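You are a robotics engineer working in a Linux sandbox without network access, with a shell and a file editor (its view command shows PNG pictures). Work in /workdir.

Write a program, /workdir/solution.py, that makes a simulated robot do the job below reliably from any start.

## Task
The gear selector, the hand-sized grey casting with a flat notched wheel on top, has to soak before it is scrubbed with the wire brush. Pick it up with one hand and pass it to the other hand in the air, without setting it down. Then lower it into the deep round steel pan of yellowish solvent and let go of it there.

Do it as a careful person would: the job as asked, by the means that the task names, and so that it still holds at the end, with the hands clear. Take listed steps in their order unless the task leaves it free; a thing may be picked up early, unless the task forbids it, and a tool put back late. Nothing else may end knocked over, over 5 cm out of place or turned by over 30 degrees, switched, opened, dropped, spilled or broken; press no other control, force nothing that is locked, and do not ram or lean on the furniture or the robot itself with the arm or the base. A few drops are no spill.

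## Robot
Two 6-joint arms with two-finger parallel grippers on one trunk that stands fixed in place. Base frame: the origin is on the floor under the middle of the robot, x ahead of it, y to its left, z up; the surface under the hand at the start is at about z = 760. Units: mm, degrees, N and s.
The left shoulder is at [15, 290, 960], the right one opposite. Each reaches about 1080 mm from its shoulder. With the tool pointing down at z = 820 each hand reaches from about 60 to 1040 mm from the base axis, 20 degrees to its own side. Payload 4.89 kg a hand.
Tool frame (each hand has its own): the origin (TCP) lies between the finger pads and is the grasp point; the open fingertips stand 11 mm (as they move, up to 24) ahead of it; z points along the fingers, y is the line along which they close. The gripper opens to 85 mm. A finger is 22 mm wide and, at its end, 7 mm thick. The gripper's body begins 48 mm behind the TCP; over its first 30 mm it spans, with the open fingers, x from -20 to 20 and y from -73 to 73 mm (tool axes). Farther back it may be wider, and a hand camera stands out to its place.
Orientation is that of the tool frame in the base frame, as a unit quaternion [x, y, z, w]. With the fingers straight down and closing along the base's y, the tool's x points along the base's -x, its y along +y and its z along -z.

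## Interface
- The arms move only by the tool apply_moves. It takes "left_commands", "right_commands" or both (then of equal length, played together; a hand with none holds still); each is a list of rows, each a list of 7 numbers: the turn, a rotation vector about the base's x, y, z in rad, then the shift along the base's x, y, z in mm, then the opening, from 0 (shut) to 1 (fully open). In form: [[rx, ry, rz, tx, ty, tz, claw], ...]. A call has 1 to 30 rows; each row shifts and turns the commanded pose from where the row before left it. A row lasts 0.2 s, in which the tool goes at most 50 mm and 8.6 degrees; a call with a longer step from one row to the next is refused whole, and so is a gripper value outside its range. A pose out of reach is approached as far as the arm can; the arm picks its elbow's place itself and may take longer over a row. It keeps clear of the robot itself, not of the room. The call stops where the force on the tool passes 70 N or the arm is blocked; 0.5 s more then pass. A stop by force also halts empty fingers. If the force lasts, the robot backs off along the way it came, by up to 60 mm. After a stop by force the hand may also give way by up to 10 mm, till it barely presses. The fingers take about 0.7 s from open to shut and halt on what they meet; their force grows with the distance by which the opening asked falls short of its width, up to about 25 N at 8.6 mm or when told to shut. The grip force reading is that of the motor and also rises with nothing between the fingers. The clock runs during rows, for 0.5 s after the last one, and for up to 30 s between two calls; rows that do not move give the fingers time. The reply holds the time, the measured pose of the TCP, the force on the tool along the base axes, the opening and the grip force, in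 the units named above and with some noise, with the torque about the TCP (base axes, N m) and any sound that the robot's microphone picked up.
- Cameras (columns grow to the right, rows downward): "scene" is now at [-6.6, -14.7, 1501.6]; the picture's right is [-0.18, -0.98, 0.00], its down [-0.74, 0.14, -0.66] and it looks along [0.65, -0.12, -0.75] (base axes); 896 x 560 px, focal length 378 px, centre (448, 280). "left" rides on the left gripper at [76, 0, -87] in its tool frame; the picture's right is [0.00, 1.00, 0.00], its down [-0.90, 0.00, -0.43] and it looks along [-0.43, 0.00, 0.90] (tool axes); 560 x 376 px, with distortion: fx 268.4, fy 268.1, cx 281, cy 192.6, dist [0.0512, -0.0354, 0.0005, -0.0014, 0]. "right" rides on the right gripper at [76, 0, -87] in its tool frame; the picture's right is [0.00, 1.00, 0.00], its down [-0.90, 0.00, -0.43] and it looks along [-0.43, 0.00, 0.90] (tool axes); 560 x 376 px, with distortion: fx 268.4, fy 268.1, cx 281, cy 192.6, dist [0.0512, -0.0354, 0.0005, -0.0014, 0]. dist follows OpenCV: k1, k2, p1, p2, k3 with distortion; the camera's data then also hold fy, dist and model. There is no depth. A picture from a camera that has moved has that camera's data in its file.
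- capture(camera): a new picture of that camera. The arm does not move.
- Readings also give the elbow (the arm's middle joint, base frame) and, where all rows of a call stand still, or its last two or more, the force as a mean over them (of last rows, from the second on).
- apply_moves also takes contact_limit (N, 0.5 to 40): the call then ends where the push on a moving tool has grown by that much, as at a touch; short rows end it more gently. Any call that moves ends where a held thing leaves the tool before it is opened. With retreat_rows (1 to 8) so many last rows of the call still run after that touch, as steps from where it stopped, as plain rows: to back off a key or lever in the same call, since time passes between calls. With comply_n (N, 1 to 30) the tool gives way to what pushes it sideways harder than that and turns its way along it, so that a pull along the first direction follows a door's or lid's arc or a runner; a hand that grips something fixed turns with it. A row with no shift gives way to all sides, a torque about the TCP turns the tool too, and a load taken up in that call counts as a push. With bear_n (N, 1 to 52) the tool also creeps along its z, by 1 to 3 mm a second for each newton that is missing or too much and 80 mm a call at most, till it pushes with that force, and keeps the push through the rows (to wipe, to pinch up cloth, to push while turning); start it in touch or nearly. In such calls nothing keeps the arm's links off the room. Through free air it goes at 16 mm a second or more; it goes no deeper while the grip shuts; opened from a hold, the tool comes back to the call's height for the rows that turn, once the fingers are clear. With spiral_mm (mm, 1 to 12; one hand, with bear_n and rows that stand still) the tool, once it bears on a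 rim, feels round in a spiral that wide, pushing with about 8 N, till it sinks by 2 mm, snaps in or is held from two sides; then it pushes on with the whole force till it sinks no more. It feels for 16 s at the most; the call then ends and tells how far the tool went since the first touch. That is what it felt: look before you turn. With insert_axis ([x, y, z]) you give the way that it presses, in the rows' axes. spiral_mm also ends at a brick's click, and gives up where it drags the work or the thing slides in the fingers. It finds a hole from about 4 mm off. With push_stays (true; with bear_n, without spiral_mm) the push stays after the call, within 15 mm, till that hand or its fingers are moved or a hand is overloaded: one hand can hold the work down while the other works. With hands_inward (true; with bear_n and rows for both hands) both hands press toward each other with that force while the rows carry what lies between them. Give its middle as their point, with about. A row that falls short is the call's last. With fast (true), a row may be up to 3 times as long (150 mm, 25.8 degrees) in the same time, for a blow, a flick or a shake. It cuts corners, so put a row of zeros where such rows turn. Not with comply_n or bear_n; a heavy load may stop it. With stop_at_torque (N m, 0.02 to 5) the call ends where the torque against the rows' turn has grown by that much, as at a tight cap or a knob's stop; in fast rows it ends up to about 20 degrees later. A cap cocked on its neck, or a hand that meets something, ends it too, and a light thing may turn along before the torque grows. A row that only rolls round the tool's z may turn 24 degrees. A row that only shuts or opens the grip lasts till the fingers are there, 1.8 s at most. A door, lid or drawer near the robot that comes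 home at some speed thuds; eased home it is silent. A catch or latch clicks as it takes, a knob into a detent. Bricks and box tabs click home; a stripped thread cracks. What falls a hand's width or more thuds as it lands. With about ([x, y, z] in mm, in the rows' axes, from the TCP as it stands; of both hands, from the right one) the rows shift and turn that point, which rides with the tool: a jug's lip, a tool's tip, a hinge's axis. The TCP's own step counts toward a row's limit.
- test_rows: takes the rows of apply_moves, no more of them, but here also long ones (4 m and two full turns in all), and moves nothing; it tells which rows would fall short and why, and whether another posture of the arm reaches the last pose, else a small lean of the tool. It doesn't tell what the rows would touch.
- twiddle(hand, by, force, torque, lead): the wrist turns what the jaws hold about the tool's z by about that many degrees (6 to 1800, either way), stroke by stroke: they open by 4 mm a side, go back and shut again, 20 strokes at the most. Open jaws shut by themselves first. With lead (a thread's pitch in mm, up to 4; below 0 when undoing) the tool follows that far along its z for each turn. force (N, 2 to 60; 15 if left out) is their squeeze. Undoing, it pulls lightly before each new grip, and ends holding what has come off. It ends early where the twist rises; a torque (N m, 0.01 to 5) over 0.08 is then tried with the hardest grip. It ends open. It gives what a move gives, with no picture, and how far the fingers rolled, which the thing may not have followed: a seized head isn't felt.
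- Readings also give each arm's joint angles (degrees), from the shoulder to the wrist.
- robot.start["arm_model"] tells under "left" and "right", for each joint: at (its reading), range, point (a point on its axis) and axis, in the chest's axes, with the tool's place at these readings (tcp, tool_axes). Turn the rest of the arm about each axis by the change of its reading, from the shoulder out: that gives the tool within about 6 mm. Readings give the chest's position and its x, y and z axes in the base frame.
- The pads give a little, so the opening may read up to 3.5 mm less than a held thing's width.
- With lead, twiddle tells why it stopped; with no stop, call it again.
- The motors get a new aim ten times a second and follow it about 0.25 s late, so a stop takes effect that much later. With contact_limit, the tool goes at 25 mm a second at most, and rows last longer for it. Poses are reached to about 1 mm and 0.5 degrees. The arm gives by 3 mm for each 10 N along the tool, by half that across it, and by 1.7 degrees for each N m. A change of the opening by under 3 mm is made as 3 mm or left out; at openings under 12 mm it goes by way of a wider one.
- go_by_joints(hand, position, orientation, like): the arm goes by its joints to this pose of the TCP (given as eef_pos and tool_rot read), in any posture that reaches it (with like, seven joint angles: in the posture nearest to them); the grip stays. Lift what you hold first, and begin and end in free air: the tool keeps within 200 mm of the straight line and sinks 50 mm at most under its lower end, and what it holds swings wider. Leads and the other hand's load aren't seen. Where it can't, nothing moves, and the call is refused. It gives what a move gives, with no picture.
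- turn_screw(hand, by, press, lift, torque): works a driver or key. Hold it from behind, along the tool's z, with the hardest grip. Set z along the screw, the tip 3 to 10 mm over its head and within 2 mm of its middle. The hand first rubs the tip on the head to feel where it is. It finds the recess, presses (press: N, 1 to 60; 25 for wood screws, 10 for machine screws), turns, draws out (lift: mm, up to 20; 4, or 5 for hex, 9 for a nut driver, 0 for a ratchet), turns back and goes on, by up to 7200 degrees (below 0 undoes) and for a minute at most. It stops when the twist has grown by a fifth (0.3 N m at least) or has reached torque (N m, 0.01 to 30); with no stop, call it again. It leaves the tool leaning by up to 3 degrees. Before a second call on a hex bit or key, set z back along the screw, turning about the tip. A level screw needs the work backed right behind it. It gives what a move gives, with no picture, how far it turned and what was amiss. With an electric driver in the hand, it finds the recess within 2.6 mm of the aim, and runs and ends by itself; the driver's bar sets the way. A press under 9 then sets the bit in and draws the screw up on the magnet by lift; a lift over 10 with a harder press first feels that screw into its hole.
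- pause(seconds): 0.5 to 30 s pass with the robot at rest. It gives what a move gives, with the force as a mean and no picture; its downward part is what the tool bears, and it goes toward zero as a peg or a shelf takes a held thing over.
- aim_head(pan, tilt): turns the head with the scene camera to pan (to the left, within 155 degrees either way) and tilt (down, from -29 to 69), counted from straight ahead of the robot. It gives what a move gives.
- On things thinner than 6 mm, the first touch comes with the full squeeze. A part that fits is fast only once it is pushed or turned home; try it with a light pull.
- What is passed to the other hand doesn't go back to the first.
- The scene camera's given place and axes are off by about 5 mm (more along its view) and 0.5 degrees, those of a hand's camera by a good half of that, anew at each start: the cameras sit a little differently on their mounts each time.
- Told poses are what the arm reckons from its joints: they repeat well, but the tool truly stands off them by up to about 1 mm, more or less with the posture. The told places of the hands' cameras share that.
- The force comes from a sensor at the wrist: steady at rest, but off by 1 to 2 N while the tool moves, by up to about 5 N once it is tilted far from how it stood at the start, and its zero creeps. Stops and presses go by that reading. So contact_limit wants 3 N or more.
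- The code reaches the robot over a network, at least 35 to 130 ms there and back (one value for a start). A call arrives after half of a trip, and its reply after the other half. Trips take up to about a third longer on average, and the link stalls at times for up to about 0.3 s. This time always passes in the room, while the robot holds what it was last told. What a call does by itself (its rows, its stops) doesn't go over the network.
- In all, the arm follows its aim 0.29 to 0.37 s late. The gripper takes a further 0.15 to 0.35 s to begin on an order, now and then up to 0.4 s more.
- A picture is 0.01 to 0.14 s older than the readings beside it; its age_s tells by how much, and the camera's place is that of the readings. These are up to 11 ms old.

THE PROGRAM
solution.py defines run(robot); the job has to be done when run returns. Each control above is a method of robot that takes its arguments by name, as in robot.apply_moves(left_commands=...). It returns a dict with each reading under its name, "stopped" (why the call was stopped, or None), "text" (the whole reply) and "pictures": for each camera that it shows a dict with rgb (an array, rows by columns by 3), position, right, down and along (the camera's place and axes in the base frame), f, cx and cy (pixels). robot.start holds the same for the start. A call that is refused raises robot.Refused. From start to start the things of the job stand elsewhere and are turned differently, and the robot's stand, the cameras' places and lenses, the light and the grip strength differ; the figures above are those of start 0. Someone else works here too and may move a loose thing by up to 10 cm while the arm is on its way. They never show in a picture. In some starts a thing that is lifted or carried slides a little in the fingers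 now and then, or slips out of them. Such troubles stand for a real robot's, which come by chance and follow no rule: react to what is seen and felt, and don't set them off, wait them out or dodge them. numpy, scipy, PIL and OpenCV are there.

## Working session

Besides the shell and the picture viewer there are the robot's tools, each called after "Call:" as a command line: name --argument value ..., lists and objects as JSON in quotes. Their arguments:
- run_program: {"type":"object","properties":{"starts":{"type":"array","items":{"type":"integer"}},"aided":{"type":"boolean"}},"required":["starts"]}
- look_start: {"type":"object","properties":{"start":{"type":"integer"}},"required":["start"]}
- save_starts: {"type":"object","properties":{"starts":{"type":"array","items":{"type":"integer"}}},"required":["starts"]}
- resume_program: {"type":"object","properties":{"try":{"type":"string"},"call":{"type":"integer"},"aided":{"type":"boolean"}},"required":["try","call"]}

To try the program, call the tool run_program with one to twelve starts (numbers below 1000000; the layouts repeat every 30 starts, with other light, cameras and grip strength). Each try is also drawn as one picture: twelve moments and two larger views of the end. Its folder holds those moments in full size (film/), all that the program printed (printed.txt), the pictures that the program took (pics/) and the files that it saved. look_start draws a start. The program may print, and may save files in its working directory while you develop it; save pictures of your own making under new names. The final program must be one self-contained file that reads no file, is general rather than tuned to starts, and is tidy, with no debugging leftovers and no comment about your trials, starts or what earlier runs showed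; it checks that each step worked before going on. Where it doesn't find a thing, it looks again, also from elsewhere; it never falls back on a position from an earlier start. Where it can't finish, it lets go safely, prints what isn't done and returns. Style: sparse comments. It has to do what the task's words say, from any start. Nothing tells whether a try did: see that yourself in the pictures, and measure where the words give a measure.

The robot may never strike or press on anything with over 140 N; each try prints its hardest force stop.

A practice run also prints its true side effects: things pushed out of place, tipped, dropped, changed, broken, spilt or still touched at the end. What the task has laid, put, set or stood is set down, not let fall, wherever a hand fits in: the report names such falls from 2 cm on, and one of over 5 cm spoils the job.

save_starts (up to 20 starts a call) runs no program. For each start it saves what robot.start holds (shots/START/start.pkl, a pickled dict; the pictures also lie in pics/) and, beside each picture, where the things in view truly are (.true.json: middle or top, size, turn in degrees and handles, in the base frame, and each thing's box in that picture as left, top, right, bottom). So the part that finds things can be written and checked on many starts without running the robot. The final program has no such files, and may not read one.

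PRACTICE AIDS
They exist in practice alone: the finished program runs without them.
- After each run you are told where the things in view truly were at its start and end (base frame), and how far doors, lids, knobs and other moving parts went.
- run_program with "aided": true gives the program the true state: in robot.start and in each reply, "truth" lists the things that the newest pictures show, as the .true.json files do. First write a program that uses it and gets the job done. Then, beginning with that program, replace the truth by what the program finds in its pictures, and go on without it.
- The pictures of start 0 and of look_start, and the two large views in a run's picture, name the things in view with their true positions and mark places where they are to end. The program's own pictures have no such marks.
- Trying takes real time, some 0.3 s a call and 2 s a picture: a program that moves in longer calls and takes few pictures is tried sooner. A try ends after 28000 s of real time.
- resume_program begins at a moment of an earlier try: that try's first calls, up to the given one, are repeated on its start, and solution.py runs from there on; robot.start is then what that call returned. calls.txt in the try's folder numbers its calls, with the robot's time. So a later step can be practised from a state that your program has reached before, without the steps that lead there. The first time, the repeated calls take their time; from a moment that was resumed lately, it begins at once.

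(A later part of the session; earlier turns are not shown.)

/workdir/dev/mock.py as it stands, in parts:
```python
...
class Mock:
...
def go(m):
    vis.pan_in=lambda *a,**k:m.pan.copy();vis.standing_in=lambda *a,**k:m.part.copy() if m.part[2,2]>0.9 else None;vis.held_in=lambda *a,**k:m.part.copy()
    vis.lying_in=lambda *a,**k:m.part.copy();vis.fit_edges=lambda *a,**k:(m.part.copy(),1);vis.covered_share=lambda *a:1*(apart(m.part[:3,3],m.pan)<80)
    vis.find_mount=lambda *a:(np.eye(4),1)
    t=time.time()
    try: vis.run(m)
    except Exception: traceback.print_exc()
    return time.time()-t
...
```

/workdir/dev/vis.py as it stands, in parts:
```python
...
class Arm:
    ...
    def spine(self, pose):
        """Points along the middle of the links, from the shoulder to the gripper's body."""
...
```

```bash
cd /workdir && cat dev/p1_geometry.py dev/p2_vision.py
```

```text
"""Pick up the gear selector, pass it to the other hand in the air and lower it into the pan."""
import functools
import itertools

import cv2
import numpy as np
from scipy.fft import fft2, ifft2
from scipy.optimize import least_squares, minimize
from scipy.spatial import ConvexHull
from scipy.spatial.distance import cdist
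from scipy.spatial.transform import Rotation

BENCH = 760.0
X, Y, Z = np.eye(3)
DOWN = np.diag([-1.0, 1.0, -1.0])


# ---------------------------------------------------------------- poses (4 x 4, mm and degrees)

def turn(axis, angle):
    return Rotation.from_rotvec(np.radians(angle) * np.asarray(axis, float)).as_matrix()


def frame(rot=None, pos=(0, 0, 0)):
    pose = np.eye(4)
    pose[:3, :3] = np.eye(3) if rot is None else rot
    pose[:3, 3] = pos
    return pose


def shift(step):
    return frame(None, step)


def twist(six):
    return frame(turn(six[3:], 1.0), six[:3])


def carry(pose, points):
    return np.asarray(points, float) @ pose[:3, :3].T + pose[:3, 3]


def gap(a, b):
    """Distance and angle between two poses."""
    angle = Rotation.from_matrix(a[:3, :3] @ b[:3, :3].T).magnitude()
    return np.linalg.norm(a[:3, 3] - b[:3, 3]), np.degrees(angle)


def heading(angle):
    angle = np.radians(angle)
    return np.stack([np.cos(angle), np.sin(angle), 0 * angle], -1)


def bearing(vector):
    return np.degrees(np.arctan2(vector[1], vector[0]))


def unit(vectors):
    return vectors / np.maximum(np.linalg.norm(vectors, axis=-1, keepdims=True), 1e-9)


inv = np.linalg.inv


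# ---------------------------------------------------------------- pictures

class View:
    """A picture with its camera; mount corrects the camera's told place."""

    def __init__(self, picture, mount=None):
        self.rgb = np.ascontiguousarray(picture['rgb'])
        axes = np.column_stack([picture[k] for k in ('right', 'down', 'along')])
        self.pose = frame(Rotation.from_matrix(axes).as_matrix(), picture['position'])
        if mount is not None:
            self.pose = self.pose @ mount
        self.focal = np.array([picture['f'], picture.get('fy', picture['f'])], float)
        self.centre = np.array([picture['cx'], picture['cy']], float)
        self.dist = np.array(picture.get('dist', np.zeros(5)), float)
        self.grey = cv2.GaussianBlur(self.rgb.astype(np.float32).mean(2), (0, 0), 0.6) + 12
        colour = np.log(cv2.GaussianBlur(self.rgb.astype(np.float32), (0, 0), 0.8) + 8)
        self.warmth = colour[..., 0] - colour[..., 2]
        self.clear = np.pad(np.ones(np.subtract(self.grey.shape, 4), np.uint8), 2)

    def project(self, points):
        p = (np.asarray(points, float) - self.pose[:3, 3]) @ self.pose[:3, :3]
        x, y = p[..., 0] / np.maximum(p[..., 2], 1), p[..., 1] / np.maximum(p[..., 2], 1)
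        k1, k2, p1, p2, k3 = self.dist
        r2 = np.minimum(x * x + y * y, 2.2)
        scale = 1 + r2 * (k1 + r2 * (k2 + r2 * k3))
        bent = np.stack([x * scale + 2 * p1 * x * y + p2 * (r2 + 2 * x * x),
                         y * scale + 2 * p2 * x * y + p1 * (r2 + 2 * y * y)], -1)
        return np.where(p[..., 2:] > 1, bent * self.focal + self.centre, -1e4)

    def hide(self, points):
        """Leave out what lies behind the hull of these points."""
        pixels = self.project(points)
        if abs(pixels).max() < 5000:
            cv2.fillConvexPoly(self.clear, cv2.convexHull(pixels.astype(np.int32)), 0)

    def shows(self, pixels):
        at = np.clip(np.round(pixels), 0, np.array(self.clear.shape[::-1]) - 1).astype(int)
        return self.clear[at[..., 1], at[..., 0]] > 0

    def sample(self, pixels, image=None):
        image = self.grey if image is None else image
        return cv2.remap(image, pixels.astype(np.float32), None, cv2.INTER_LINEAR,
                         borderMode=cv2.BORDER_REPLICATE)

    def edges(self, image, middle, span, blur, faint):
        """The image's edges, as complex numbers of size 0 to 1, on a level square; and where that is shown."""
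        pixels = self.project(middle + np.stack([*np.meshgrid(span, span), np.zeros((len(span),) * 2)], -1))
        slope, shown = slopes(self.sample(pixels, image), blur), self.shows(pixels)
        return slope / np.hypot(abs(slope), faint) * cv2.erode(np.uint8(shown), None), shown


def slopes(image, blur):
    image = cv2.GaussianBlur(image.astype(np.float32), (0, 0), blur)
    return cv2.Sobel(image, cv2.CV_32F, 1, 0) + 1j * cv2.Sobel(image, cv2.CV_32F, 0, 1)


def correlate(image, pattern):
    if np.iscomplexobj(image):
        return correlate(image.real, pattern.real) + correlate(image.imag, pattern.imag)
    return cv2.matchTemplate(image.astype(np.float32), pattern.astype(np.float32), cv2.TM_CCORR)


def peak(match):
    """The place of the best match, in cells from the middle, and its value."""
    row, col = np.unravel_index(np.argmax(match), match.shape)
    return np.array([col - len(match) // 2, row - len(match) // 2, 0.0]), float(match[row, col])


def circle_match(edges, shown, radius, width, order, least_shown):
    """How well the edges meet a circle (in cells); of order 1 it is brighter inside, of order 2 either way."""
    ring = np.arange(-63, 64)
    spoke = np.add.outer(1j * ring, ring) + 1e-6
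    band = np.exp(-0.5 * ((abs(spoke) - radius) / width) ** 2)
    band /= band.sum()
    return correlate(edges ** order, band * (-spoke / abs(spoke)) ** order) \
        / np.maximum(correlate(shown, band), least_shown)


# A row of an outline: a point, the edge's direction, the way to its bright side, 1 if that is known.

def straight(a, b, bright, count):
    along = unit(np.subtract(b, a))
    return np.array([[*p, *along, *bright, 1] for p in np.linspace(a, b, count)], float)


def round_edge(centre, radius, count, span=180, known=1):
    out = heading(np.linspace(-span, span, count, endpoint=span < 180))
    return np.column_stack([np.add(centre, radius * out), np.cross(Z, out), out, np.full(count, known)])


def polyline(corners, z, count):
    """Level edges through the corners, bright on their left."""
    corners = [np.array([x, y, z]) for x, y in corners]
    return np.vstack([straight(0.75 * a + 0.25 * b, 0.25 * a + 0.75 * b, unit(np.cross(Z, b - a)), count)
                      for a, b in zip(corners, corners[1:])])


def fit_outline(view, outline, pose, spread, reaches):
    """Pull a pose onto the picture's edges. Gives it with the share of the outline that is met."""
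    points, along, across, known = np.split(outline, [3, 6, 9], 1)
    six = np.zeros(6)
    for reach in reaches:
        now = pose @ twist(six)
        pixels = view.project(carry(now, points))
        tangent = unit(view.project(carry(now, points + along)) - pixels)
        normal = view.project(carry(now, points + across)) - pixels
        normal = unit(normal - tangent * np.sum(normal * tangent, 1, keepdims=True))
        steps = np.arange(-reach - 0.75, reach + 0.76, 0.25)
        profile = view.sample(pixels[:, None] + steps[:, None] * normal[:, None])
        slope = (profile[:, 6:] - profile[:, :-6]) / profile.mean(1, keepdims=True)
        slope = np.where(known, slope, abs(slope)) * view.shows(pixels)[:, None]
        best = np.argmax(slope * (1 - 0.5 * (steps[3:-3] / reach) ** 2), 1)
        weight = np.clip(slope[np.arange(len(best)), best] / 0.12, 0, 1)
        target = np.sum(pixels * normal, 1) + steps[3:-3][best]

        def misses(six):
            return np.sum(view.project(carry(pose @ twist(six), points)) * normal, 1) - target

        def cost(six):
            miss = misses(six)
            return np.r_[weight * miss / (1 + (miss / (0.3 * reach)) ** 2) ** 0.25, six / spread]

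        six = least_squares(cost, six, max_nfev=8).x
    return pose @ twist(six), float(np.mean(weight * (abs(misses(six)) < 0.9)))


# ---------------------------------------------------------------- the hand cameras' true places

PADS = np.vstack([edge for s in (-1, 1) for edge in (
    straight((11, 44 * s, -25), (11, 44 * s, 6), s * Y, 12),
    straight((11, 49.25 * s, -25), (11, 49.25 * s, -3), -s * Y, 8),
    straight((11, 45 * s, -26.4), (11, 48.2 * s, -26.4), Z, 5),
    straight((-11.1, 42.6 * s, -24), (-11.1, 42.6 * s, 6), -X, 10),
    straight((-6, 42.6 * s, 11), (6, 42.6 * s, 11), Z, 6))])


def find_mount(view, tool):
    """The correction of a hand camera's place that lays the open pads on their picture."""
    to_camera = inv(view.pose) @ tool
    outline = PADS.copy()
    outline[:, :3] = carry(to_camera, PADS[:, :3])
    for k in (3, 6):
        outline[:, k:k + 3] = PADS[:, k:k + 3] @ to_camera[:3, :3].T
    spread = np.array([5, 5, 8, 0.8, 0.8, 0.8])
    fits = [fit_outline(view, outline, view.pose @ shift(step), spread, (9, 5, 3, 2))
            for step in itertools.product((0, -5, 5), (0, -5, 5), (0, -10, 10))]
    pose, share = max(fits, key=lambda fit: fit[1])
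    return inv(pose) @ view.pose, share


# ---------------------------------------------------------------- the selector's shape
# Its frame: origin under the wheel's axis, x toward the cable block, z up through the wheel.

def prism(corners, low, high):
    """The two rings of corners of an upright prism."""
    return np.array([[(x, y, z) for x, y in corners] for z in (low, high)], float)


def block(x0, x1, y0, y1, low, high):
    return prism([(x0, y0), (x1, y0), (x1, y1), (x0, y1)], low, high)


def on_edge(corners, front, rear):
    """A prism along y, from the half of its outline at positive x."""
    return prism(corners + [(-x, z) for x, z in corners[::-1]], front, rear)[..., [0, 2, 1]]


def arc(radius, first, last, step=15.0):
    return list(radius * heading(np.arange(first, last + 1, step))[:, :2])


def sides(ring):
    return list(zip(ring, np.roll(ring, -1, 0)))


def dotted(a, b, spacing):
    return np.linspace(a, b, int(np.linalg.norm(b - a) / spacing) + 2)


def walls(low, high):
    """Points on a prism's side walls."""
    ring = np.vstack([dotted(a, b, 4)[1:] for a, b in sides(low)])
    return np.vstack([ring + rise for rise in dotted(np.zeros(3), high[0] - low[0], 6)])


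WHEEL_TOP = 54.8
WHEEL_RADIUS = 38.6
FOOT_FRONT, FOOT_BACK = -23.0, 32.5
MIDDLE = np.array([0, 0, WHEEL_TOP / 2])
DISC = arc(WHEEL_RADIUS, -135, 135) + arc(33, 150, 210)
SOLIDS = {
    'foot': prism([(41.5, -22.5), *(np.array(arc(1, 0, 180)) * (41.5, 37.5) - (0, 5)), (-41.5, -22.5)], 0, 38),
    'plate': prism([*arc(34.5, -155, 100), (-25, 32.5), (-52, 29), (-58, 25), (-60, 18), (-48, 0)], 38, 42),
    'flange': on_edge([(33, 0.5), (55, 11.5), (58, 16), (58, 22), (55, 26.5), (33, 41)], FOOT_FRONT, -17),
    'shift arm': block(-7, 7, -46, -23, 18, 22),
    'knob': block(-9, 9, -52, -44, 9, 18),
    'bracket': block(30, 47, 12, 30, 24, 44),
    'cable block': block(46, 61, 4, 37, 34, 57),
    'lower wheel': prism(DISC, 44.5, 47.5),
    'upper wheel': prism(DISC, 52, WHEEL_TOP),
    'clamp': block(4, 20, -27, -18, 56, 62),
    'lever': prism([(-37, 27), (-43, 29), (-48, 26), (-45, 0), (-52, -13), (-47, -16), (-35, 0)], 56, 60)}
WALLS = {name: walls(*solid) for name, solid in SOLIDS.items()}
SELECTOR = np.vstack(list(WALLS.values()))
# What points up in each of the ways that it can rest.
RESTS = unit(np.array([(0, 0, 1), (-0.03, -0.09, -1), (0.06, -0.99, 0.11), (-0.52, 0.72, -0.45), (0.34, 0.81, -0.48),
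                       (0.97, 0.11, -0.21)]))


def levelled(rot, up):
    """The attitude nearest to rot in which this direction of the selector points up."""
    return Rotation.align_vectors([Z], [rot @ up])[0].as_matrix() @ rot


def resting(rot, place, floor):
    """The selector's pose in this attitude, on a floor, with its middle over a place."""
    return frame(rot, (*(place - rot @ MIDDLE)[:2], floor - np.min(SELECTOR @ rot[2])))


def middle_of(part):
    return carry(part, MIDDLE)


# ---------------------------------------------------------------- the selector, seen by its wheel

HOLES = [((20, 12.3), 4.0), ((-13.8, 16.2), 3.1), ((-7.7, -19.7), 1.8)]
SLOT = [(8, -17), (8, -13.4), (16.5, -13.4), (16.5, -17)]
TEETH = [(-25.7, 26.5)] + [tuple((27.3, 34.8)[k % 2] * heading(144 + 9 * k)[:2]) for k in range(9)] \
    + [(-26, -26.5)]
WHEEL = np.vstack([round_edge((0, 0, 0), WHEEL_RADIUS, 44, 130, known=0),
                   round_edge((0, 0, 1), 6.2, 8, known=0),
                   *[round_edge((*at, 0), radius, int(3 * radius) + 1) for at, radius in HOLES],
                   polyline(SLOT, 0, 2), polyline(TEETH, 0, 4)])


def fit_wheel(view, pose, spread, reaches=(5, 3, 2, 2)):
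    top, share = fit_outline(view, WHEEL, pose @ shift(WHEEL_TOP * Z), np.array(spread, float), reaches)
    return top @ shift(-WHEEL_TOP * Z), share


def wheel_pattern():
    """The wheel from above at 1 px a mm: its shades, and where they hold."""
    def fine(points):
        return np.round((np.array(points) + 40) * 8 + 3.5).astype(np.int32)

    shade, valid = np.zeros((2, 648, 648), np.float32)
    cv2.circle(valid, fine((0, 0)).tolist(), 8 * 36, 1, -1)
    cv2.fillPoly(valid, [fine([(2, -18), (23, -18), (23, -32), (2, -32)])], 0)
    cv2.fillPoly(shade, [fine(TEETH + [(-40, -40), (-40, 40)])], -0.7)
    cv2.fillPoly(shade, [fine(SLOT)], -1)
    for at, radius in HOLES:
        cv2.circle(shade, fine(at).tolist(), int(8 * radius), -1, -1)
    return [cv2.resize(a, (81, 81), interpolation=cv2.INTER_AREA) for a in (shade, valid)]


def match_wheel(view, plane, half, yaws):
    """Where the wheel's pattern is met best, within half mm of a selector pose and in its plane."""
    span = np.arange(-half - 40, half + 41.0)
    grid = np.stack([*np.meshgrid(span, span), np.full((len(span),) * 2, WHEEL_TOP)], -1)
    pixels = view.project(carry(plane, grid))
    flat = np.log(view.sample(pixels))
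    flat = (cv2.GaussianBlur(flat, (0, 0), 0.8) - cv2.GaussianBlur(flat, (0, 0), 5)) * view.shows(pixels)
    flat = np.tanh(flat / 0.25).astype(np.float32)
    shade, valid = wheel_pattern()
    shade = cv2.GaussianBlur(shade, (0, 0), 1.2) - cv2.GaussianBlur(shade, (0, 0), 5)
    shade = (shade - np.average(shade, weights=valid)) * valid
    disc = cv2.circle(np.zeros((81, 81), np.float32), (40, 40), 35, 1, -1)
    energy = cv2.matchTemplate(flat * flat, disc, cv2.TM_CCORR) + 0.01 * disc.sum()
    best, best_yaw = np.full(energy.shape, -np.inf), np.zeros(energy.shape)
    for yaw in yaws:
        turned = cv2.warpAffine(shade, cv2.getRotationMatrix2D((40, 40), -float(yaw), 1), (81, 81))
        match = cv2.matchTemplate(flat, turned, cv2.TM_CCORR)
        best_yaw[match > best] = yaw
        best = np.maximum(best, match)
    best /= np.sqrt(energy) * np.linalg.norm(shade)
    row, col = np.unravel_index(np.argmax(best), best.shape)
    return plane @ frame(turn(Z, best_yaw[row, col]), (col - half, row - half, 0)), float(best[row, col])


def standing_in(view, near, half, floor_at):
    """The pose of the selector standing within half mm of a place, or None."""
    guess, match = match_wheel(view, shift((near[0], near[1], floor_at(near))), half, range(0, 360, 6))
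    ray = carry(guess, WHEEL_TOP * Z) - view.pose[:3, 3]
    guess = shift((floor_at(guess[:3, 3]) - guess[2, 3]) * ray / ray[2]) @ guess
    pose, share = fit_wheel(view, guess, (9, 9, 0.4, 0.1, 0.1, 20))
    return pose if match > 0.42 and share > 0.62 else None


def held_in(view, expected):
    """The pose of the selector in the fingers, which may have slid or turned there, or None."""
    middle = shift(50 * Z)
    best, best_share = None, 0.6
    for tilt in (0, -12, 12, -24, 24):
        for drop in (0, 8):
            plane = expected @ middle @ frame(turn(Y, tilt), -drop * Z) @ inv(middle)
            guess, _ = match_wheel(view, plane, 16, range(-18, 19, 6))
            pose, share = fit_wheel(view, guess, (9, 9, 9, 9, 9, 20), (8, 5, 3, 2, 2))
            if share > best_share:
                best, best_share = pose, share
        if best_share > 0.72:
            break
    return best


# ---------------------------------------------------------------- the selector, seen by its edges
# Three cues count: edges of any shade, a cooler colour within the silhouette, darkness within the openings.

CUE_WEIGHTS = np.array([[1], [1], [0.65]])
CUE_ORDERS = np.array([[2], [1], [1]])
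CELL = 3.0
FACES = [np.unique(ConvexHull(np.vstack(solid)).equations.round(3), axis=0) for solid in SOLIDS.values()]
OPENINGS = [on_edge([(35.5, 4), (38.5, 7), (38.5, 29), (35.5, 32)], FOOT_FRONT, 0)[0],
            *[on_edge(arc(3.5, -60, 60, 60), FOOT_FRONT, 0)[0] + (x, 0, 19) for x in (-50, 50)],
            *[prism(np.add(arc(radius, 0, 315, 45), at), WHEEL_TOP, 0)[0] for at, radius in HOLES[:2]]]


def edge_pieces():
    """A row for each 3 mm of the selector's edges: its middle, its run, and 1 round an opening."""
    lines = [(*side, 1) for ring in OPENINGS for side in sides(ring)]
    for low, high in SOLIDS.values():
        run = unit(np.roll(low, -1, 0) - low)
        sharp = np.sum(run * np.roll(run, 1, 0), 1) < 0.6
        lines += [(*side, 0) for side in [*sides(low), *sides(high), *zip(low[sharp], high[sharp])]]
    return np.array([[*(p + q) / 2, *(q - p), dark] for a, b, dark in lines for p, q in sides(dotted(a, b, 3))[:-1]])


PIECES = edge_pieces()


def screened(points, toward):
    """Whether the selector is in the way, from each point along a direction."""
    hit = np.zeros(len(points), bool)
    for faces in FACES:
        rate = faces[:, :3] @ toward + 1e-6
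        reach = -(points @ faces[:, :3].T + faces[:, 3] + 0.3) / rate
        hit |= np.maximum(reach[:, rate < 0].max(1), 0) < reach[:, rate > 0].min(1)
    return hit


def edges_from(toward):
    """The pieces of edge seen from a direction, and their weights for each cue; crowded ones count less."""
    points, run, dark = np.split(PIECES[~screened(PIECES[:, :3], toward)], [3, 6], 1)
    across, flat = np.cross(run, toward), np.cross(points, toward)
    length, crowd = np.linalg.norm(across, axis=1), np.exp(-cdist(flat, flat, 'sqeuclidean') / 8)
    outer = length * sum(-s * screened(points + 2.5 * s * unit(across) - 200 * toward, toward) for s in (-1, 1))
    plain, outer = length / (crowd @ length + 1), outer / (crowd @ abs(outer) + 1)
    weights = np.array([plain, outer, plain * dark[:, 0]])
    return points, run, CUE_WEIGHTS * weights / np.maximum(abs(weights).sum(1, keepdims=True), 30)


def cue_signs(runs):
    """The cues of edges that run along these complex numbers."""
    return np.exp(1j * CUE_ORDERS * np.angle(1j * runs))


def restfulness(up):
    return 0.15 * np.exp((np.max(up @ RESTS.T, -1) - 1) / 0.015)


class Patch:
    """The cues round a place, square to the line of sight. Spots on it are complex numbers, in mm."""

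    def __init__(self, view, place, half, blur):
        self.eye, self.place, self.half = view.pose[:3, 3], place, half
        self.axes = Rotation.align_vectors([place - self.eye], [Z])[0].as_matrix()
        pixels = view.project(place + np.dstack(np.meshgrid(*[np.arange(-half, half)] * 2)) @ self.axes[:, :2].T)
        shown = cv2.erode(np.float32(view.shows(pixels)), None, iterations=2)
        shade, colour = slopes(np.log(view.sample(pixels)), 0.8), slopes(view.sample(pixels, view.warmth), 1.2)
        shade, colour = shade / np.hypot(abs(shade), 0.35), colour / np.hypot(abs(colour), 0.04)
        self.layers = [cv2.GaussianBlur(np.dstack([cue.real, cue.imag]) * shown[..., None], (0, 0), blur)
                       for cue in (shade ** 2, colour, shade, np.ones_like(shade))]

    def spots(self, points):
        rays = (points - self.eye) @ self.axes
        return (rays[:, 0] + 1j * rays[:, 1]) / rays[:, 2] * np.linalg.norm(self.place - self.eye)

    def cues(self, spots):
        """The three cues at these spots, and how far they are shown."""
        where = np.float32(np.dstack([spots.real, spots.imag]) + self.half)
        found = np.array([cv2.remap(layer, where, None, cv2.INTER_LINEAR) for layer in self.layers])
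        found = found.view(np.complex64).reshape(4, *spots.shape)
        return found[:3], found[3].real


@functools.cache
def edge_patterns():
    """The selector from all sides: its attitudes in a patch's axes, and the spectra of their cues."""
    attitudes, patterns = [], np.zeros((220, 3, 80, 80), np.complex64)
    for k, pattern in enumerate(patterns):
        rot = turn(X, np.degrees(np.arccos((2 * k + 1) / len(patterns) - 1))) @ turn(Z, 137.5 * k)
        points, run, weights = edges_from(-rot[2])
        col, row = np.round(rot[:2] @ (points - MIDDLE).T / CELL).astype(int)
        np.add.at(pattern, (slice(None), row, col), weights * cue_signs(run @ (rot[0] + 1j * rot[1])))
        attitudes.append(rot)
    return np.array(attitudes), np.conj(fft2(patterns))


def guesses_at(view, place):
    """The likeliest poses of the selector, in any attitude, within 50 mm of a place."""
    patch, span = Patch(view, place, 170, 2.2), CELL * np.arange(-40, 40)
    (attitudes, patterns), guesses = edge_patterns(), []
    for roll in range(0, 360, 12):
        spin, axes = np.exp(1j * np.radians(roll)), patch.axes @ turn(Z, roll)
        cues = patch.cues(spin * np.add.outer(1j * span, span))[0] / np.complex64(spin ** CUE_ORDERS[..., None])
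        match = ifft2(sum(patterns[:, k] * spectrum for k, spectrum in enumerate(fft2(cues)))).real[:, 23:58, 23:58]
        for k in np.argsort(-match.max((1, 2)) - restfulness(axes[2] @ attitudes))[:4]:
            (step, value), rot = peak(match[k]), axes @ attitudes[k]
            guesses.append((value + restfulness(rot[2]), frame(rot, place + CELL * axes @ step - rot @ MIDDLE)))
    return [part for _, part in sorted(guesses, key=lambda guess: -guess[0])[:6]]


def grounded(rot, sighted, eye, floor):
    """The selector's pose in this attitude, on a floor, with its middle on the line from the eye through a point."""
    height = floor - np.min(SELECTOR @ rot[2]) + rot[2] @ MIDDLE
    return resting(rot, eye + (sighted - eye) * (height - eye[2]) / (sighted[2] - eye[2]), floor)


def fit_edges(view, part, floor, free=5, least_shown=0.92):
    """Pull a pose onto the cues; with 3 free steps it keeps its tilt. Gives it with how well they are met."""
    for blur, size in ((2.0, 3.0), (0.7, 1.2)):
        patch = Patch(view, middle_of(part), 100, blur)
        points, run, weights = edges_from(unit(patch.eye - patch.place) @ part[:3, :3])
        shown = patch.cues(patch.spots(carry(part, points)))[1]
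        weights /= max(weights[0] @ shown, least_shown)

        def posed(step):
            step = np.r_[step, 0, 0]
            rot = turn(step[[3, 4, 2]], 1.3) @ part[:3, :3]
            return grounded(rot, patch.place + patch.axes[:, :2] @ step[:2], patch.eye, floor)

        def cost(step):
            pose = posed(step)
            spots = patch.spots(carry(pose, points))
            expected = weights * cue_signs(patch.spots(carry(pose, points + run)) - spots)
            return -np.vdot(expected, patch.cues(spots)[0]).real - restfulness(pose[2, :3])

        options = {'initial_simplex': size * (np.eye(free + 1, free) - 0.2), 'xatol': 0.25, 'fatol': 0.003}
        fit = minimize(cost, np.zeros(free), method='Nelder-Mead', options=options)
        part = posed(fit.x)
    return part, -fit.fun


def lying_in(view, near, half, floor_at, known=()):
    """The pose of the selector, any way up, within half mm of a place or near a known pose; or None."""
    fits = [(None, 1.05)] + [fit_edges(view, part, floor_at(middle_of(part))) for part in known]
    for step in sorted(itertools.product(range(50 - half, half, 100), repeat=2), key=np.linalg.norm):
        guesses = guesses_at(view, np.array([*near[:2] + step, BENCH + 33]))
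        fits += [fit_edges(view, guess, floor_at(middle_of(guess))) for guess in guesses]
        if max(match for _, match in fits) > 1.3:
            break
    return max(fits, key=lambda fit: fit[1])[0]


# ---------------------------------------------------------------- the pan

PAN_RADIUS = 118.5
PAN_RIM = BENCH + 76
PAN_FLOOR = BENCH + 4.5
SOLVENT_RADIUS = 100.0
SOLVENT_LEVEL = BENCH + 30
RIM = round_edge((0, 0, 0), PAN_RADIUS, 90, known=0)


def pan_in(view, near, half, least_shown=0.6):
    """The middle of a round rim with yellowish liquid inside, within half mm of a place, or None."""
    span = 2.0 * np.arange(-(half // 2) - 63, half // 2 + 64)
    middle = np.array([near[0], near[1], PAN_RIM])
    rim = circle_match(*view.edges(np.log(view.grey), middle, span, 0.8, 0.14), PAN_RADIUS / 2, 1.2, 2, least_shown)
    solvent = circle_match(*view.edges(view.warmth, (*middle[:2], SOLVENT_LEVEL), span, 1.5, 0.1),
                           SOLVENT_RADIUS / 2, 2.2, 1, least_shown)
    step, match = peak(rim + 2 * solvent)
    if match < 1.4:
        return None
    return fit_outline(view, RIM, shift(middle + 2 * step), np.array([3, 3, 0.5, 0.1, 0.1, 0.1]), (3, 2))[0][:3, 3]


def without_wall(view, pan):
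    """The view with the pan's wall left out, which has the selector's colour."""
    rings = ((PAN_RADIUS + 3, PAN_RIM), (SOLVENT_RADIUS, SOLVENT_LEVEL), (SOLVENT_RADIUS + 6, BENCH))
    for angle in range(0, 360, 15):
        view.hide(np.vstack([(*pan[:2], z) + r * heading(np.array([angle, angle + 15.0])) for r, z in rings]))
    return view


def covered_share(view, pan):
    """How much of the solvent is hidden by grey metal."""
    def warmth(radii, z):
        points = [[*pan[:2], z] + r * heading(np.arange(0, 360, 6.0)) for r in radii]
        return view.sample(view.project(points), view.warmth)

    inside = warmth(np.sqrt(np.linspace(20, 90 ** 2, 30)), SOLVENT_LEVEL)
    return float(np.mean(inside < 0.7 * np.median(warmth([112], PAN_RIM - 10)) + 0.3 * np.percentile(inside, 85)))
```

```bash
cd /workdir && cat dev/mock.py dev/p9_dev.py dev/ed.py; ls; ls dev
```

```text
import sys;sys.path.insert(0,'/workdir/dev')
from util import *
import vis,glob,traceback
RANGE=(150,380) if len(sys.argv)>1 and 'F' in sys.argv[1] else (0,150)
class Refused(Exception): pass
class Mock:
    Refused=Refused
    def __init__(s,i,rng,part=None,pan=None,drop=None,rest=0,slide=0):
        s.start=pickle.load(open(f'/workdir/shots/{i}/start.pkl','rb'));s.rng=rng;s.rest=rest;s.slide=slide
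        t=json.load(open(glob.glob(f'/workdir/shots/{i}/pics/*scene*.true.json')[0]))['things']
        g=thing(t,'gear selector');R=turn(Z,g['yaw'])
        s.part=frame(R,np.array([*g['centre'][:2],760.])-R@(1.5,2.5,0))
        if part is not None: s.part=shift((*part[:2],0))@s.part@frame(turn(Z,part[2]))
        s.pan=np.array([*thing(t,'parts wash pan')['centre'][:2],836.])+((*pan,0) if pan is not None else 0)
        s.T={h:tool(s.start,h) for h in('left','right')};s.w={h:85.1 for h in s.T};s.hold={};s.clock=0;s.drop=drop;s.n={'left':0,'right':0};s.log=[]
        s.arms={h:Arm(s.start['arm_model'][h],np.array(s.start['chest position']),g) for h,g in(('left',1),('right',-1))}
        s.armgap=s.low=s.wall=s.handgap=s.pwall=999;s.takes=[];s.pushed=0;s.fell=None
    def reply(s,stopped=None):
        r=dict(stopped=stopped)
        for h in s.T:
            r[h+'_eef_pos']=s.T[h][:3,3];r[h+'_tool_rot']=Rotation.from_matrix(s.T[h][:3,:3]).as_quat();r[h+'_width']=s.w[h]
        return r
    def capture(s,camera): return dict(pictures={camera:s.start['pictures'][camera]})
    def aim_head(s,**k): return s.reply()
    def watch(s,h):
        if all(s.arms[k].reaches(s.T[k]) for k in s.T):
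            a,b=(s.arms[k].spine(s.T[k]) for k in s.T);s.armgap=min(s.armgap,cdist(a,b).min())
        if s.T[h][2,3]<1000:
            sk=carry(s.T[h],SKIN(round(s.w[h])));s.wall=min(s.wall,wall_room(sk,s.pan[None,:2],abs)[0])
            if apart(s.T[h][:3,3],s.pan)>110: s.low=min(s.low,sk[:,2].min()-BENCH)
        if gap(*s.T.values())[0]<330:
            o='left' if h=='right' else 'right';s.handgap=min(s.handgap,clearance(s.T[o],min(s.w[o],85),carry(s.T[h],SKIN(round(s.w[h])))))
    def apply_moves(s,contact_limit=None,**kw):
        (k,rows),=kw.items();h=k.split('_')[0];s.clock+=0.9
        for r in rows:
            assert np.linalg.norm(r[3:6])<=50 and np.degrees(np.linalg.norm(r[:3]))<=8.6,r
            s.clock+=max(0.2,np.linalg.norm(r[3:6])/25 if contact_limit else 0)
            s.T[h]=frame(Rotation.from_rotvec(r[:3]).as_matrix()@s.T[h][:3,:3],s.T[h][:3,3]+r[3:6])
            G=inv(s.part)@s.T[h]
            if h in s.hold:
                if r[6]*85>s.w[h]:
                    del s.hold[h]
                    if not s.hold: s.settle()
                else:
                    s.part=s.T[h]@inv(s.hold[h])
                    low=carry(s.part,SELECTOR)[:,2].min();fl=s.floor()
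                    if low<fl-1.5 and r[5]<0:
                        s.T[h]=shift(np.array(r[3:6])*(fl-low)/r[5])@s.T[h];s.part=s.T[h]@inv(s.hold[h]);return s.reply('touch')
            elif np.linalg.norm(G[:3,3]-30*Z)<45 and r[6]*85<grip_width(G) and not any(r[:6]):
                s.hold[h]=G;s.w[h]=grip_width(G);s.takes.append(h[0]+':'+kind(G)+f'{np.degrees(np.arccos(-s.T[h][2,2])):.0f}')
            if h not in s.hold: s.w[h]=r[6]*85
            if s.w[h]<5 and s.T[h][2,3]<900 and np.hypot(r[3],r[4])>3*abs(r[5]):
                while min(clearance(shift(-t*np.array(r[3:6]))@s.T[h],0,carry(s.part,SELECTOR)) for t in(0,.3,.6))<0 and s.pushed<2000: s.part=shift(2*unit(np.array([r[3],r[4],0])))@s.part;s.pushed+=2
            s.log.append((h,s.T[h].copy(),s.part.copy(),bool(s.hold)));s.watch(h)
            if h in s.hold and apart(s.part[:3,3],s.pan)<100: s.pwall=min(s.pwall,wall_room(carry(s.part,SELECTOR),s.pan[None,:2])[0])
        if h in s.hold and len(s.hold)==1:
            s.n[h]+=1
            if s.slide and (h,s.n[h])==('left',3):
                s.part=shift(-s.slide*Z)@s.part;s.hold[h]=inv(s.part)@s.T[h]
            if s.slide and h=='right' and s.n[h] in(1,2):
                s.part=shift(10*s.T[h][:3,2])@s.part;s.hold[h]=inv(s.part)@s.T[h]
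            if (h,s.n[h])==s.drop:
                s.hold={};s.w[h]=rows[-1][6]*85
                while True:
                    p=s.part[:3,3]+s.rng.uniform(*RANGE)*heading(s.rng.uniform(0,360))
                    if (apart(p,s.pan)>185 or apart(p,s.pan)<30) and 300<p[0]<950: break
                s.part[:3,3]=p
                s.part=resting(turn(Z,s.rng.uniform(0,360))@levelled(np.eye(3),RESTS[s.rest]),p,s.floor());s.fell=(s.rest,p[:2].round())
                return s.reply('the held thing left the tool')
        return s.reply()
    def floor(s): return PAN_FLOOR if apart(s.part[:3,3],s.pan)<110 else BENCH
    def settle(s):
        up=RESTS[np.argmax(RESTS@s.part[2,:3])];s.part=resting(levelled(s.part[:3,:3],up),middle_of(s.part),s.floor())
import functools
SKIN=functools.cache(hand_skin)
def go(m):
    vis.pan_in=lambda *a,**k:m.pan.copy();vis.standing_in=lambda *a,**k:m.part.copy() if m.part[2,2]>0.9 else None;vis.held_in=lambda *a,**k:m.part.copy()
    vis.lying_in=lambda *a,**k:m.part.copy();vis.fit_edges=lambda *a,**k:(m.part.copy(),1);vis.covered_share=lambda *a:1*(apart(m.part[:3,3],m.pan)<80)
    vis.find_mount=lambda *a:(np.eye(4),1)
    t=time.time()
    try: vis.run(m)
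    except Exception: traceback.print_exc()
    return time.time()-t
if __name__=='__main__':
    import io,contextlib
    mode=sys.argv[1] if len(sys.argv)>1 else ''
    seed=int(sys.argv[2]) if len(sys.argv)>2 else 0
    for i in map(int,sys.argv[3:]) if len(sys.argv)>3 else range(30):
        kw={};rng=np.random.default_rng(100*seed+i)
        if 'm' in mode: kw['part']=(*(rng.uniform(30,100)*heading(rng.uniform(0,360))[:2]),rng.uniform(-40,40))
        if 'p' in mode: kw['pan']=rng.uniform(30,100)*heading(rng.uniform(0,360))[:2]
        if 'l' in mode: kw['drop']=('left',int(rng.integers(3,7)))
        if 'r' in mode: kw['drop']=('right',1)
        if 's' in mode: kw['slide']=8
        if 'L' in mode: kw['rest']=int(rng.choice([1,1,1,2,2,2,3,4,5]))
        m=Mock(i,rng,**kw);p0=m.part.copy();f=io.StringIO()
        with contextlib.redirect_stdout(f): dt=go(m)
        print(i,p0[:2,3].round(),'pan',m.pan[:2].round(),f'clock {m.clock:.0f} cpu {dt:.0f} end {apart(middle_of(m.part),m.pan):.0f} arms {m.armgap:.0f} hands {m.handgap:.1f} low {m.low:.0f} wall {m.wall:.0f}/{m.pwall:.0f}',m.fell or '',' '.join(m.takes),m.pushed or '',
          [l[9:] for l in f.getvalue().split('\n') if l[:3] in('Tro','Not') and 'slipped' not in l][:3],'FAILED' if 'Not done' in f.getvalue() else '',flush=True)


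# ---- development tail
import pickle, sys, traceback, time
np.set_printoptions(suppress=True, precision=1, linewidth=200)
class Recorder:
    def __init__(s, robot):
        s.robot = robot; s.start = robot.start; s.Refused = robot.Refused; s.log = [dict(call='start', reply=robot.start, where='')]
    def __getattr__(s, name):
        def call(**kw):
            where = '/'.join(f'{f.name}:{f.lineno}' for f in traceback.extract_stack()[:-1] if f.name not in ('send', 'run', '<module>', 'real_run') and 'solution' in f.filename)
            r = getattr(s.robot, name)(**kw)
            s.log.append(dict(call=name, kw=kw, reply=r, where=where))
            if r.get('stopped'): print('  [%d] stopped: %s @ %s' % (len(s.log) - 1, r['stopped'], where))
            return r
        return call
real_run = run
def run(robot):
    rec = Recorder(robot)
    try:
        real_run(rec)
    finally:
        pickle.dump(rec.log, open('log.pkl', 'wb'))
def edit(f,pairs):
    p=open(f).read()
    for a,b in pairs:
        assert p.count(a)==1,(p.count(a),a)
        p=p.replace(a,b)
    open(f,'w').write(p)
build.sh
dev
dev_bak_0955
dev_bak_1130
pics
runs
shots
solution.py
start0
view
arm_model.txt
ba.py
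base.py
data.py
ed.py
final_v1.py
geo.py
kin.py
lying.pkl
mkx.sh
mock.py
model.py
mont.py
p1_geometry.py
p2_vision.py
p3_grips.py
p4_arms.py
p5_job.py
p9_dev.py
pic.py
proto.py
reach.py
show.py
solid.py
t_ly.py
t_mount.py
util.py
vis.py
xhead.py
xwrap.py
```

```bash
cd /workdir && cat > dev/t_gap.py <<'E'
import sys;sys.argv=['x','rLF']+sys.argv[1:]
sys.path.insert(0,'/workdir/dev')
import mock
from mock import *
seed,i=int(sys.argv[2]),int(sys.argv[3])
rng=np.random.default_rng(100*seed+i)
m=Mock(i,rng,drop=('right',1),rest=int(rng.choice([1,1,1,2,2,2,3,4,5])))
ow=m.watch
def watch(h):
    g=m.armgap;ow(h)
    if m.armgap<g and m.armgap<170:
        a,b=(m.arms[k].spine(m.T[k]) for k in m.T);d=cdist(a,b);k=np.unravel_index(d.argmin(),d.shape)
        print('gap',round(m.armgap),h,m.T[h][:3,3].round(),m.T[h][:3,2].round(2),a[k[0]].round(),b[k[1]].round(),k,[f.name for f in traceback.extract_stack()][-8:-4])
m.watch=watch
go(m);print(m.fell,m.takes,m.pushed)
E
export OMP_NUM_THREADS=1; (timeout 250 python dev/t_gap.py 2 20 | tail -20) & (timeout 250 python dev/t_gap.py 1 28 | tail -12 > /tmp/o2); wait; cat /tmp/o2
```

```text
Trouble: the selector slipped out of the right hand
gap 167 right [ 333.  238. 1042.] [ 0.1  -0.23 -0.97] [ 104.  256. 1261.] [ 260.  208. 1292.] (np.int64(6), np.int64(35)) ['pick', 'reach_for', 'go', 'feel']
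gap 142 right [ 321.  237. 1044.] [ 0.17 -0.24 -0.96] [ 104.  256. 1261.] [ 234.  208. 1289.] (np.int64(6), np.int64(35)) ['pick', 'reach_for', 'go', 'feel']
gap 119 right [ 309.  236. 1045.] [ 0.24 -0.24 -0.94] [ 104.  256. 1261.] [ 208.  204. 1285.] (np.int64(6), np.int64(35)) ['pick', 'reach_for', 'go', 'feel']
gap 98 right [ 297.  236. 1047.] [ 0.3  -0.22 -0.93] [ 104.  256. 1261.] [ 194.  221. 1277.] (np.int64(6), np.int64(38)) ['pick', 'reach_for', 'go', 'feel']
gap 80 right [ 287.  235. 1048.] [ 0.36 -0.2  -0.91] [ 104.  256. 1261.] [ 177.  225. 1272.] (np.int64(6), np.int64(39)) ['pick', 'reach_for', 'go', 'feel']
gap 65 right [ 279.  235. 1049.] [ 0.4  -0.17 -0.9 ] [ 104.  256. 1261.] [ 163.  229. 1267.] (np.int64(6), np.int64(40)) ['pick', 'reach_for', 'go', 'feel']
gap 54 right [ 272.  235. 1049.] [ 0.44 -0.15 -0.89] [ 104.  256. 1261.] [ 153.  234. 1264.] (np.int64(6), np.int64(41)) ['pick', 'reach_for', 'go', 'feel']
gap 47 right [ 268.  234. 1050.] [ 0.46 -0.13 -0.88] [ 104.  256. 1261.] [ 149.  242. 1262.] (np.int64(6), np.int64(42)) ['pick', 'reach_for', 'go', 'feel']
gap 45 right [ 266.  234. 1050.] [ 0.47 -0.12 -0.88] [ 104.  256. 1261.] [ 146.  240. 1261.] (np.int64(6), np.int64(42)) ['pick', 'reach_for', 'go', 'feel']
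(4, array([380., 241.])) ['l:rim10', 'r:flat53', 'r:flat29'] 0
Trouble: the selector slipped out of the right hand
gap 148 right [ 252.   75. 1049.] [ 0.1  -0.43 -0.9 ] [ 104.  256. 1261.] [ 229.  178. 1267.] (np.int64(6), np.int64(44)) ['pick', 'reach_for', 'go', 'feel']
gap 132 right [ 243.   78. 1050.] [ 0.11 -0.45 -0.89] [ 104.  256. 1261.] [ 216.  187. 1265.] (np.int64(6), np.int64(44)) ['pick', 'reach_for', 'go', 'feel']
(3, array([319.,   9.])) ['l:rim10', 'r:flat53', 'r:flat27'] 0
```

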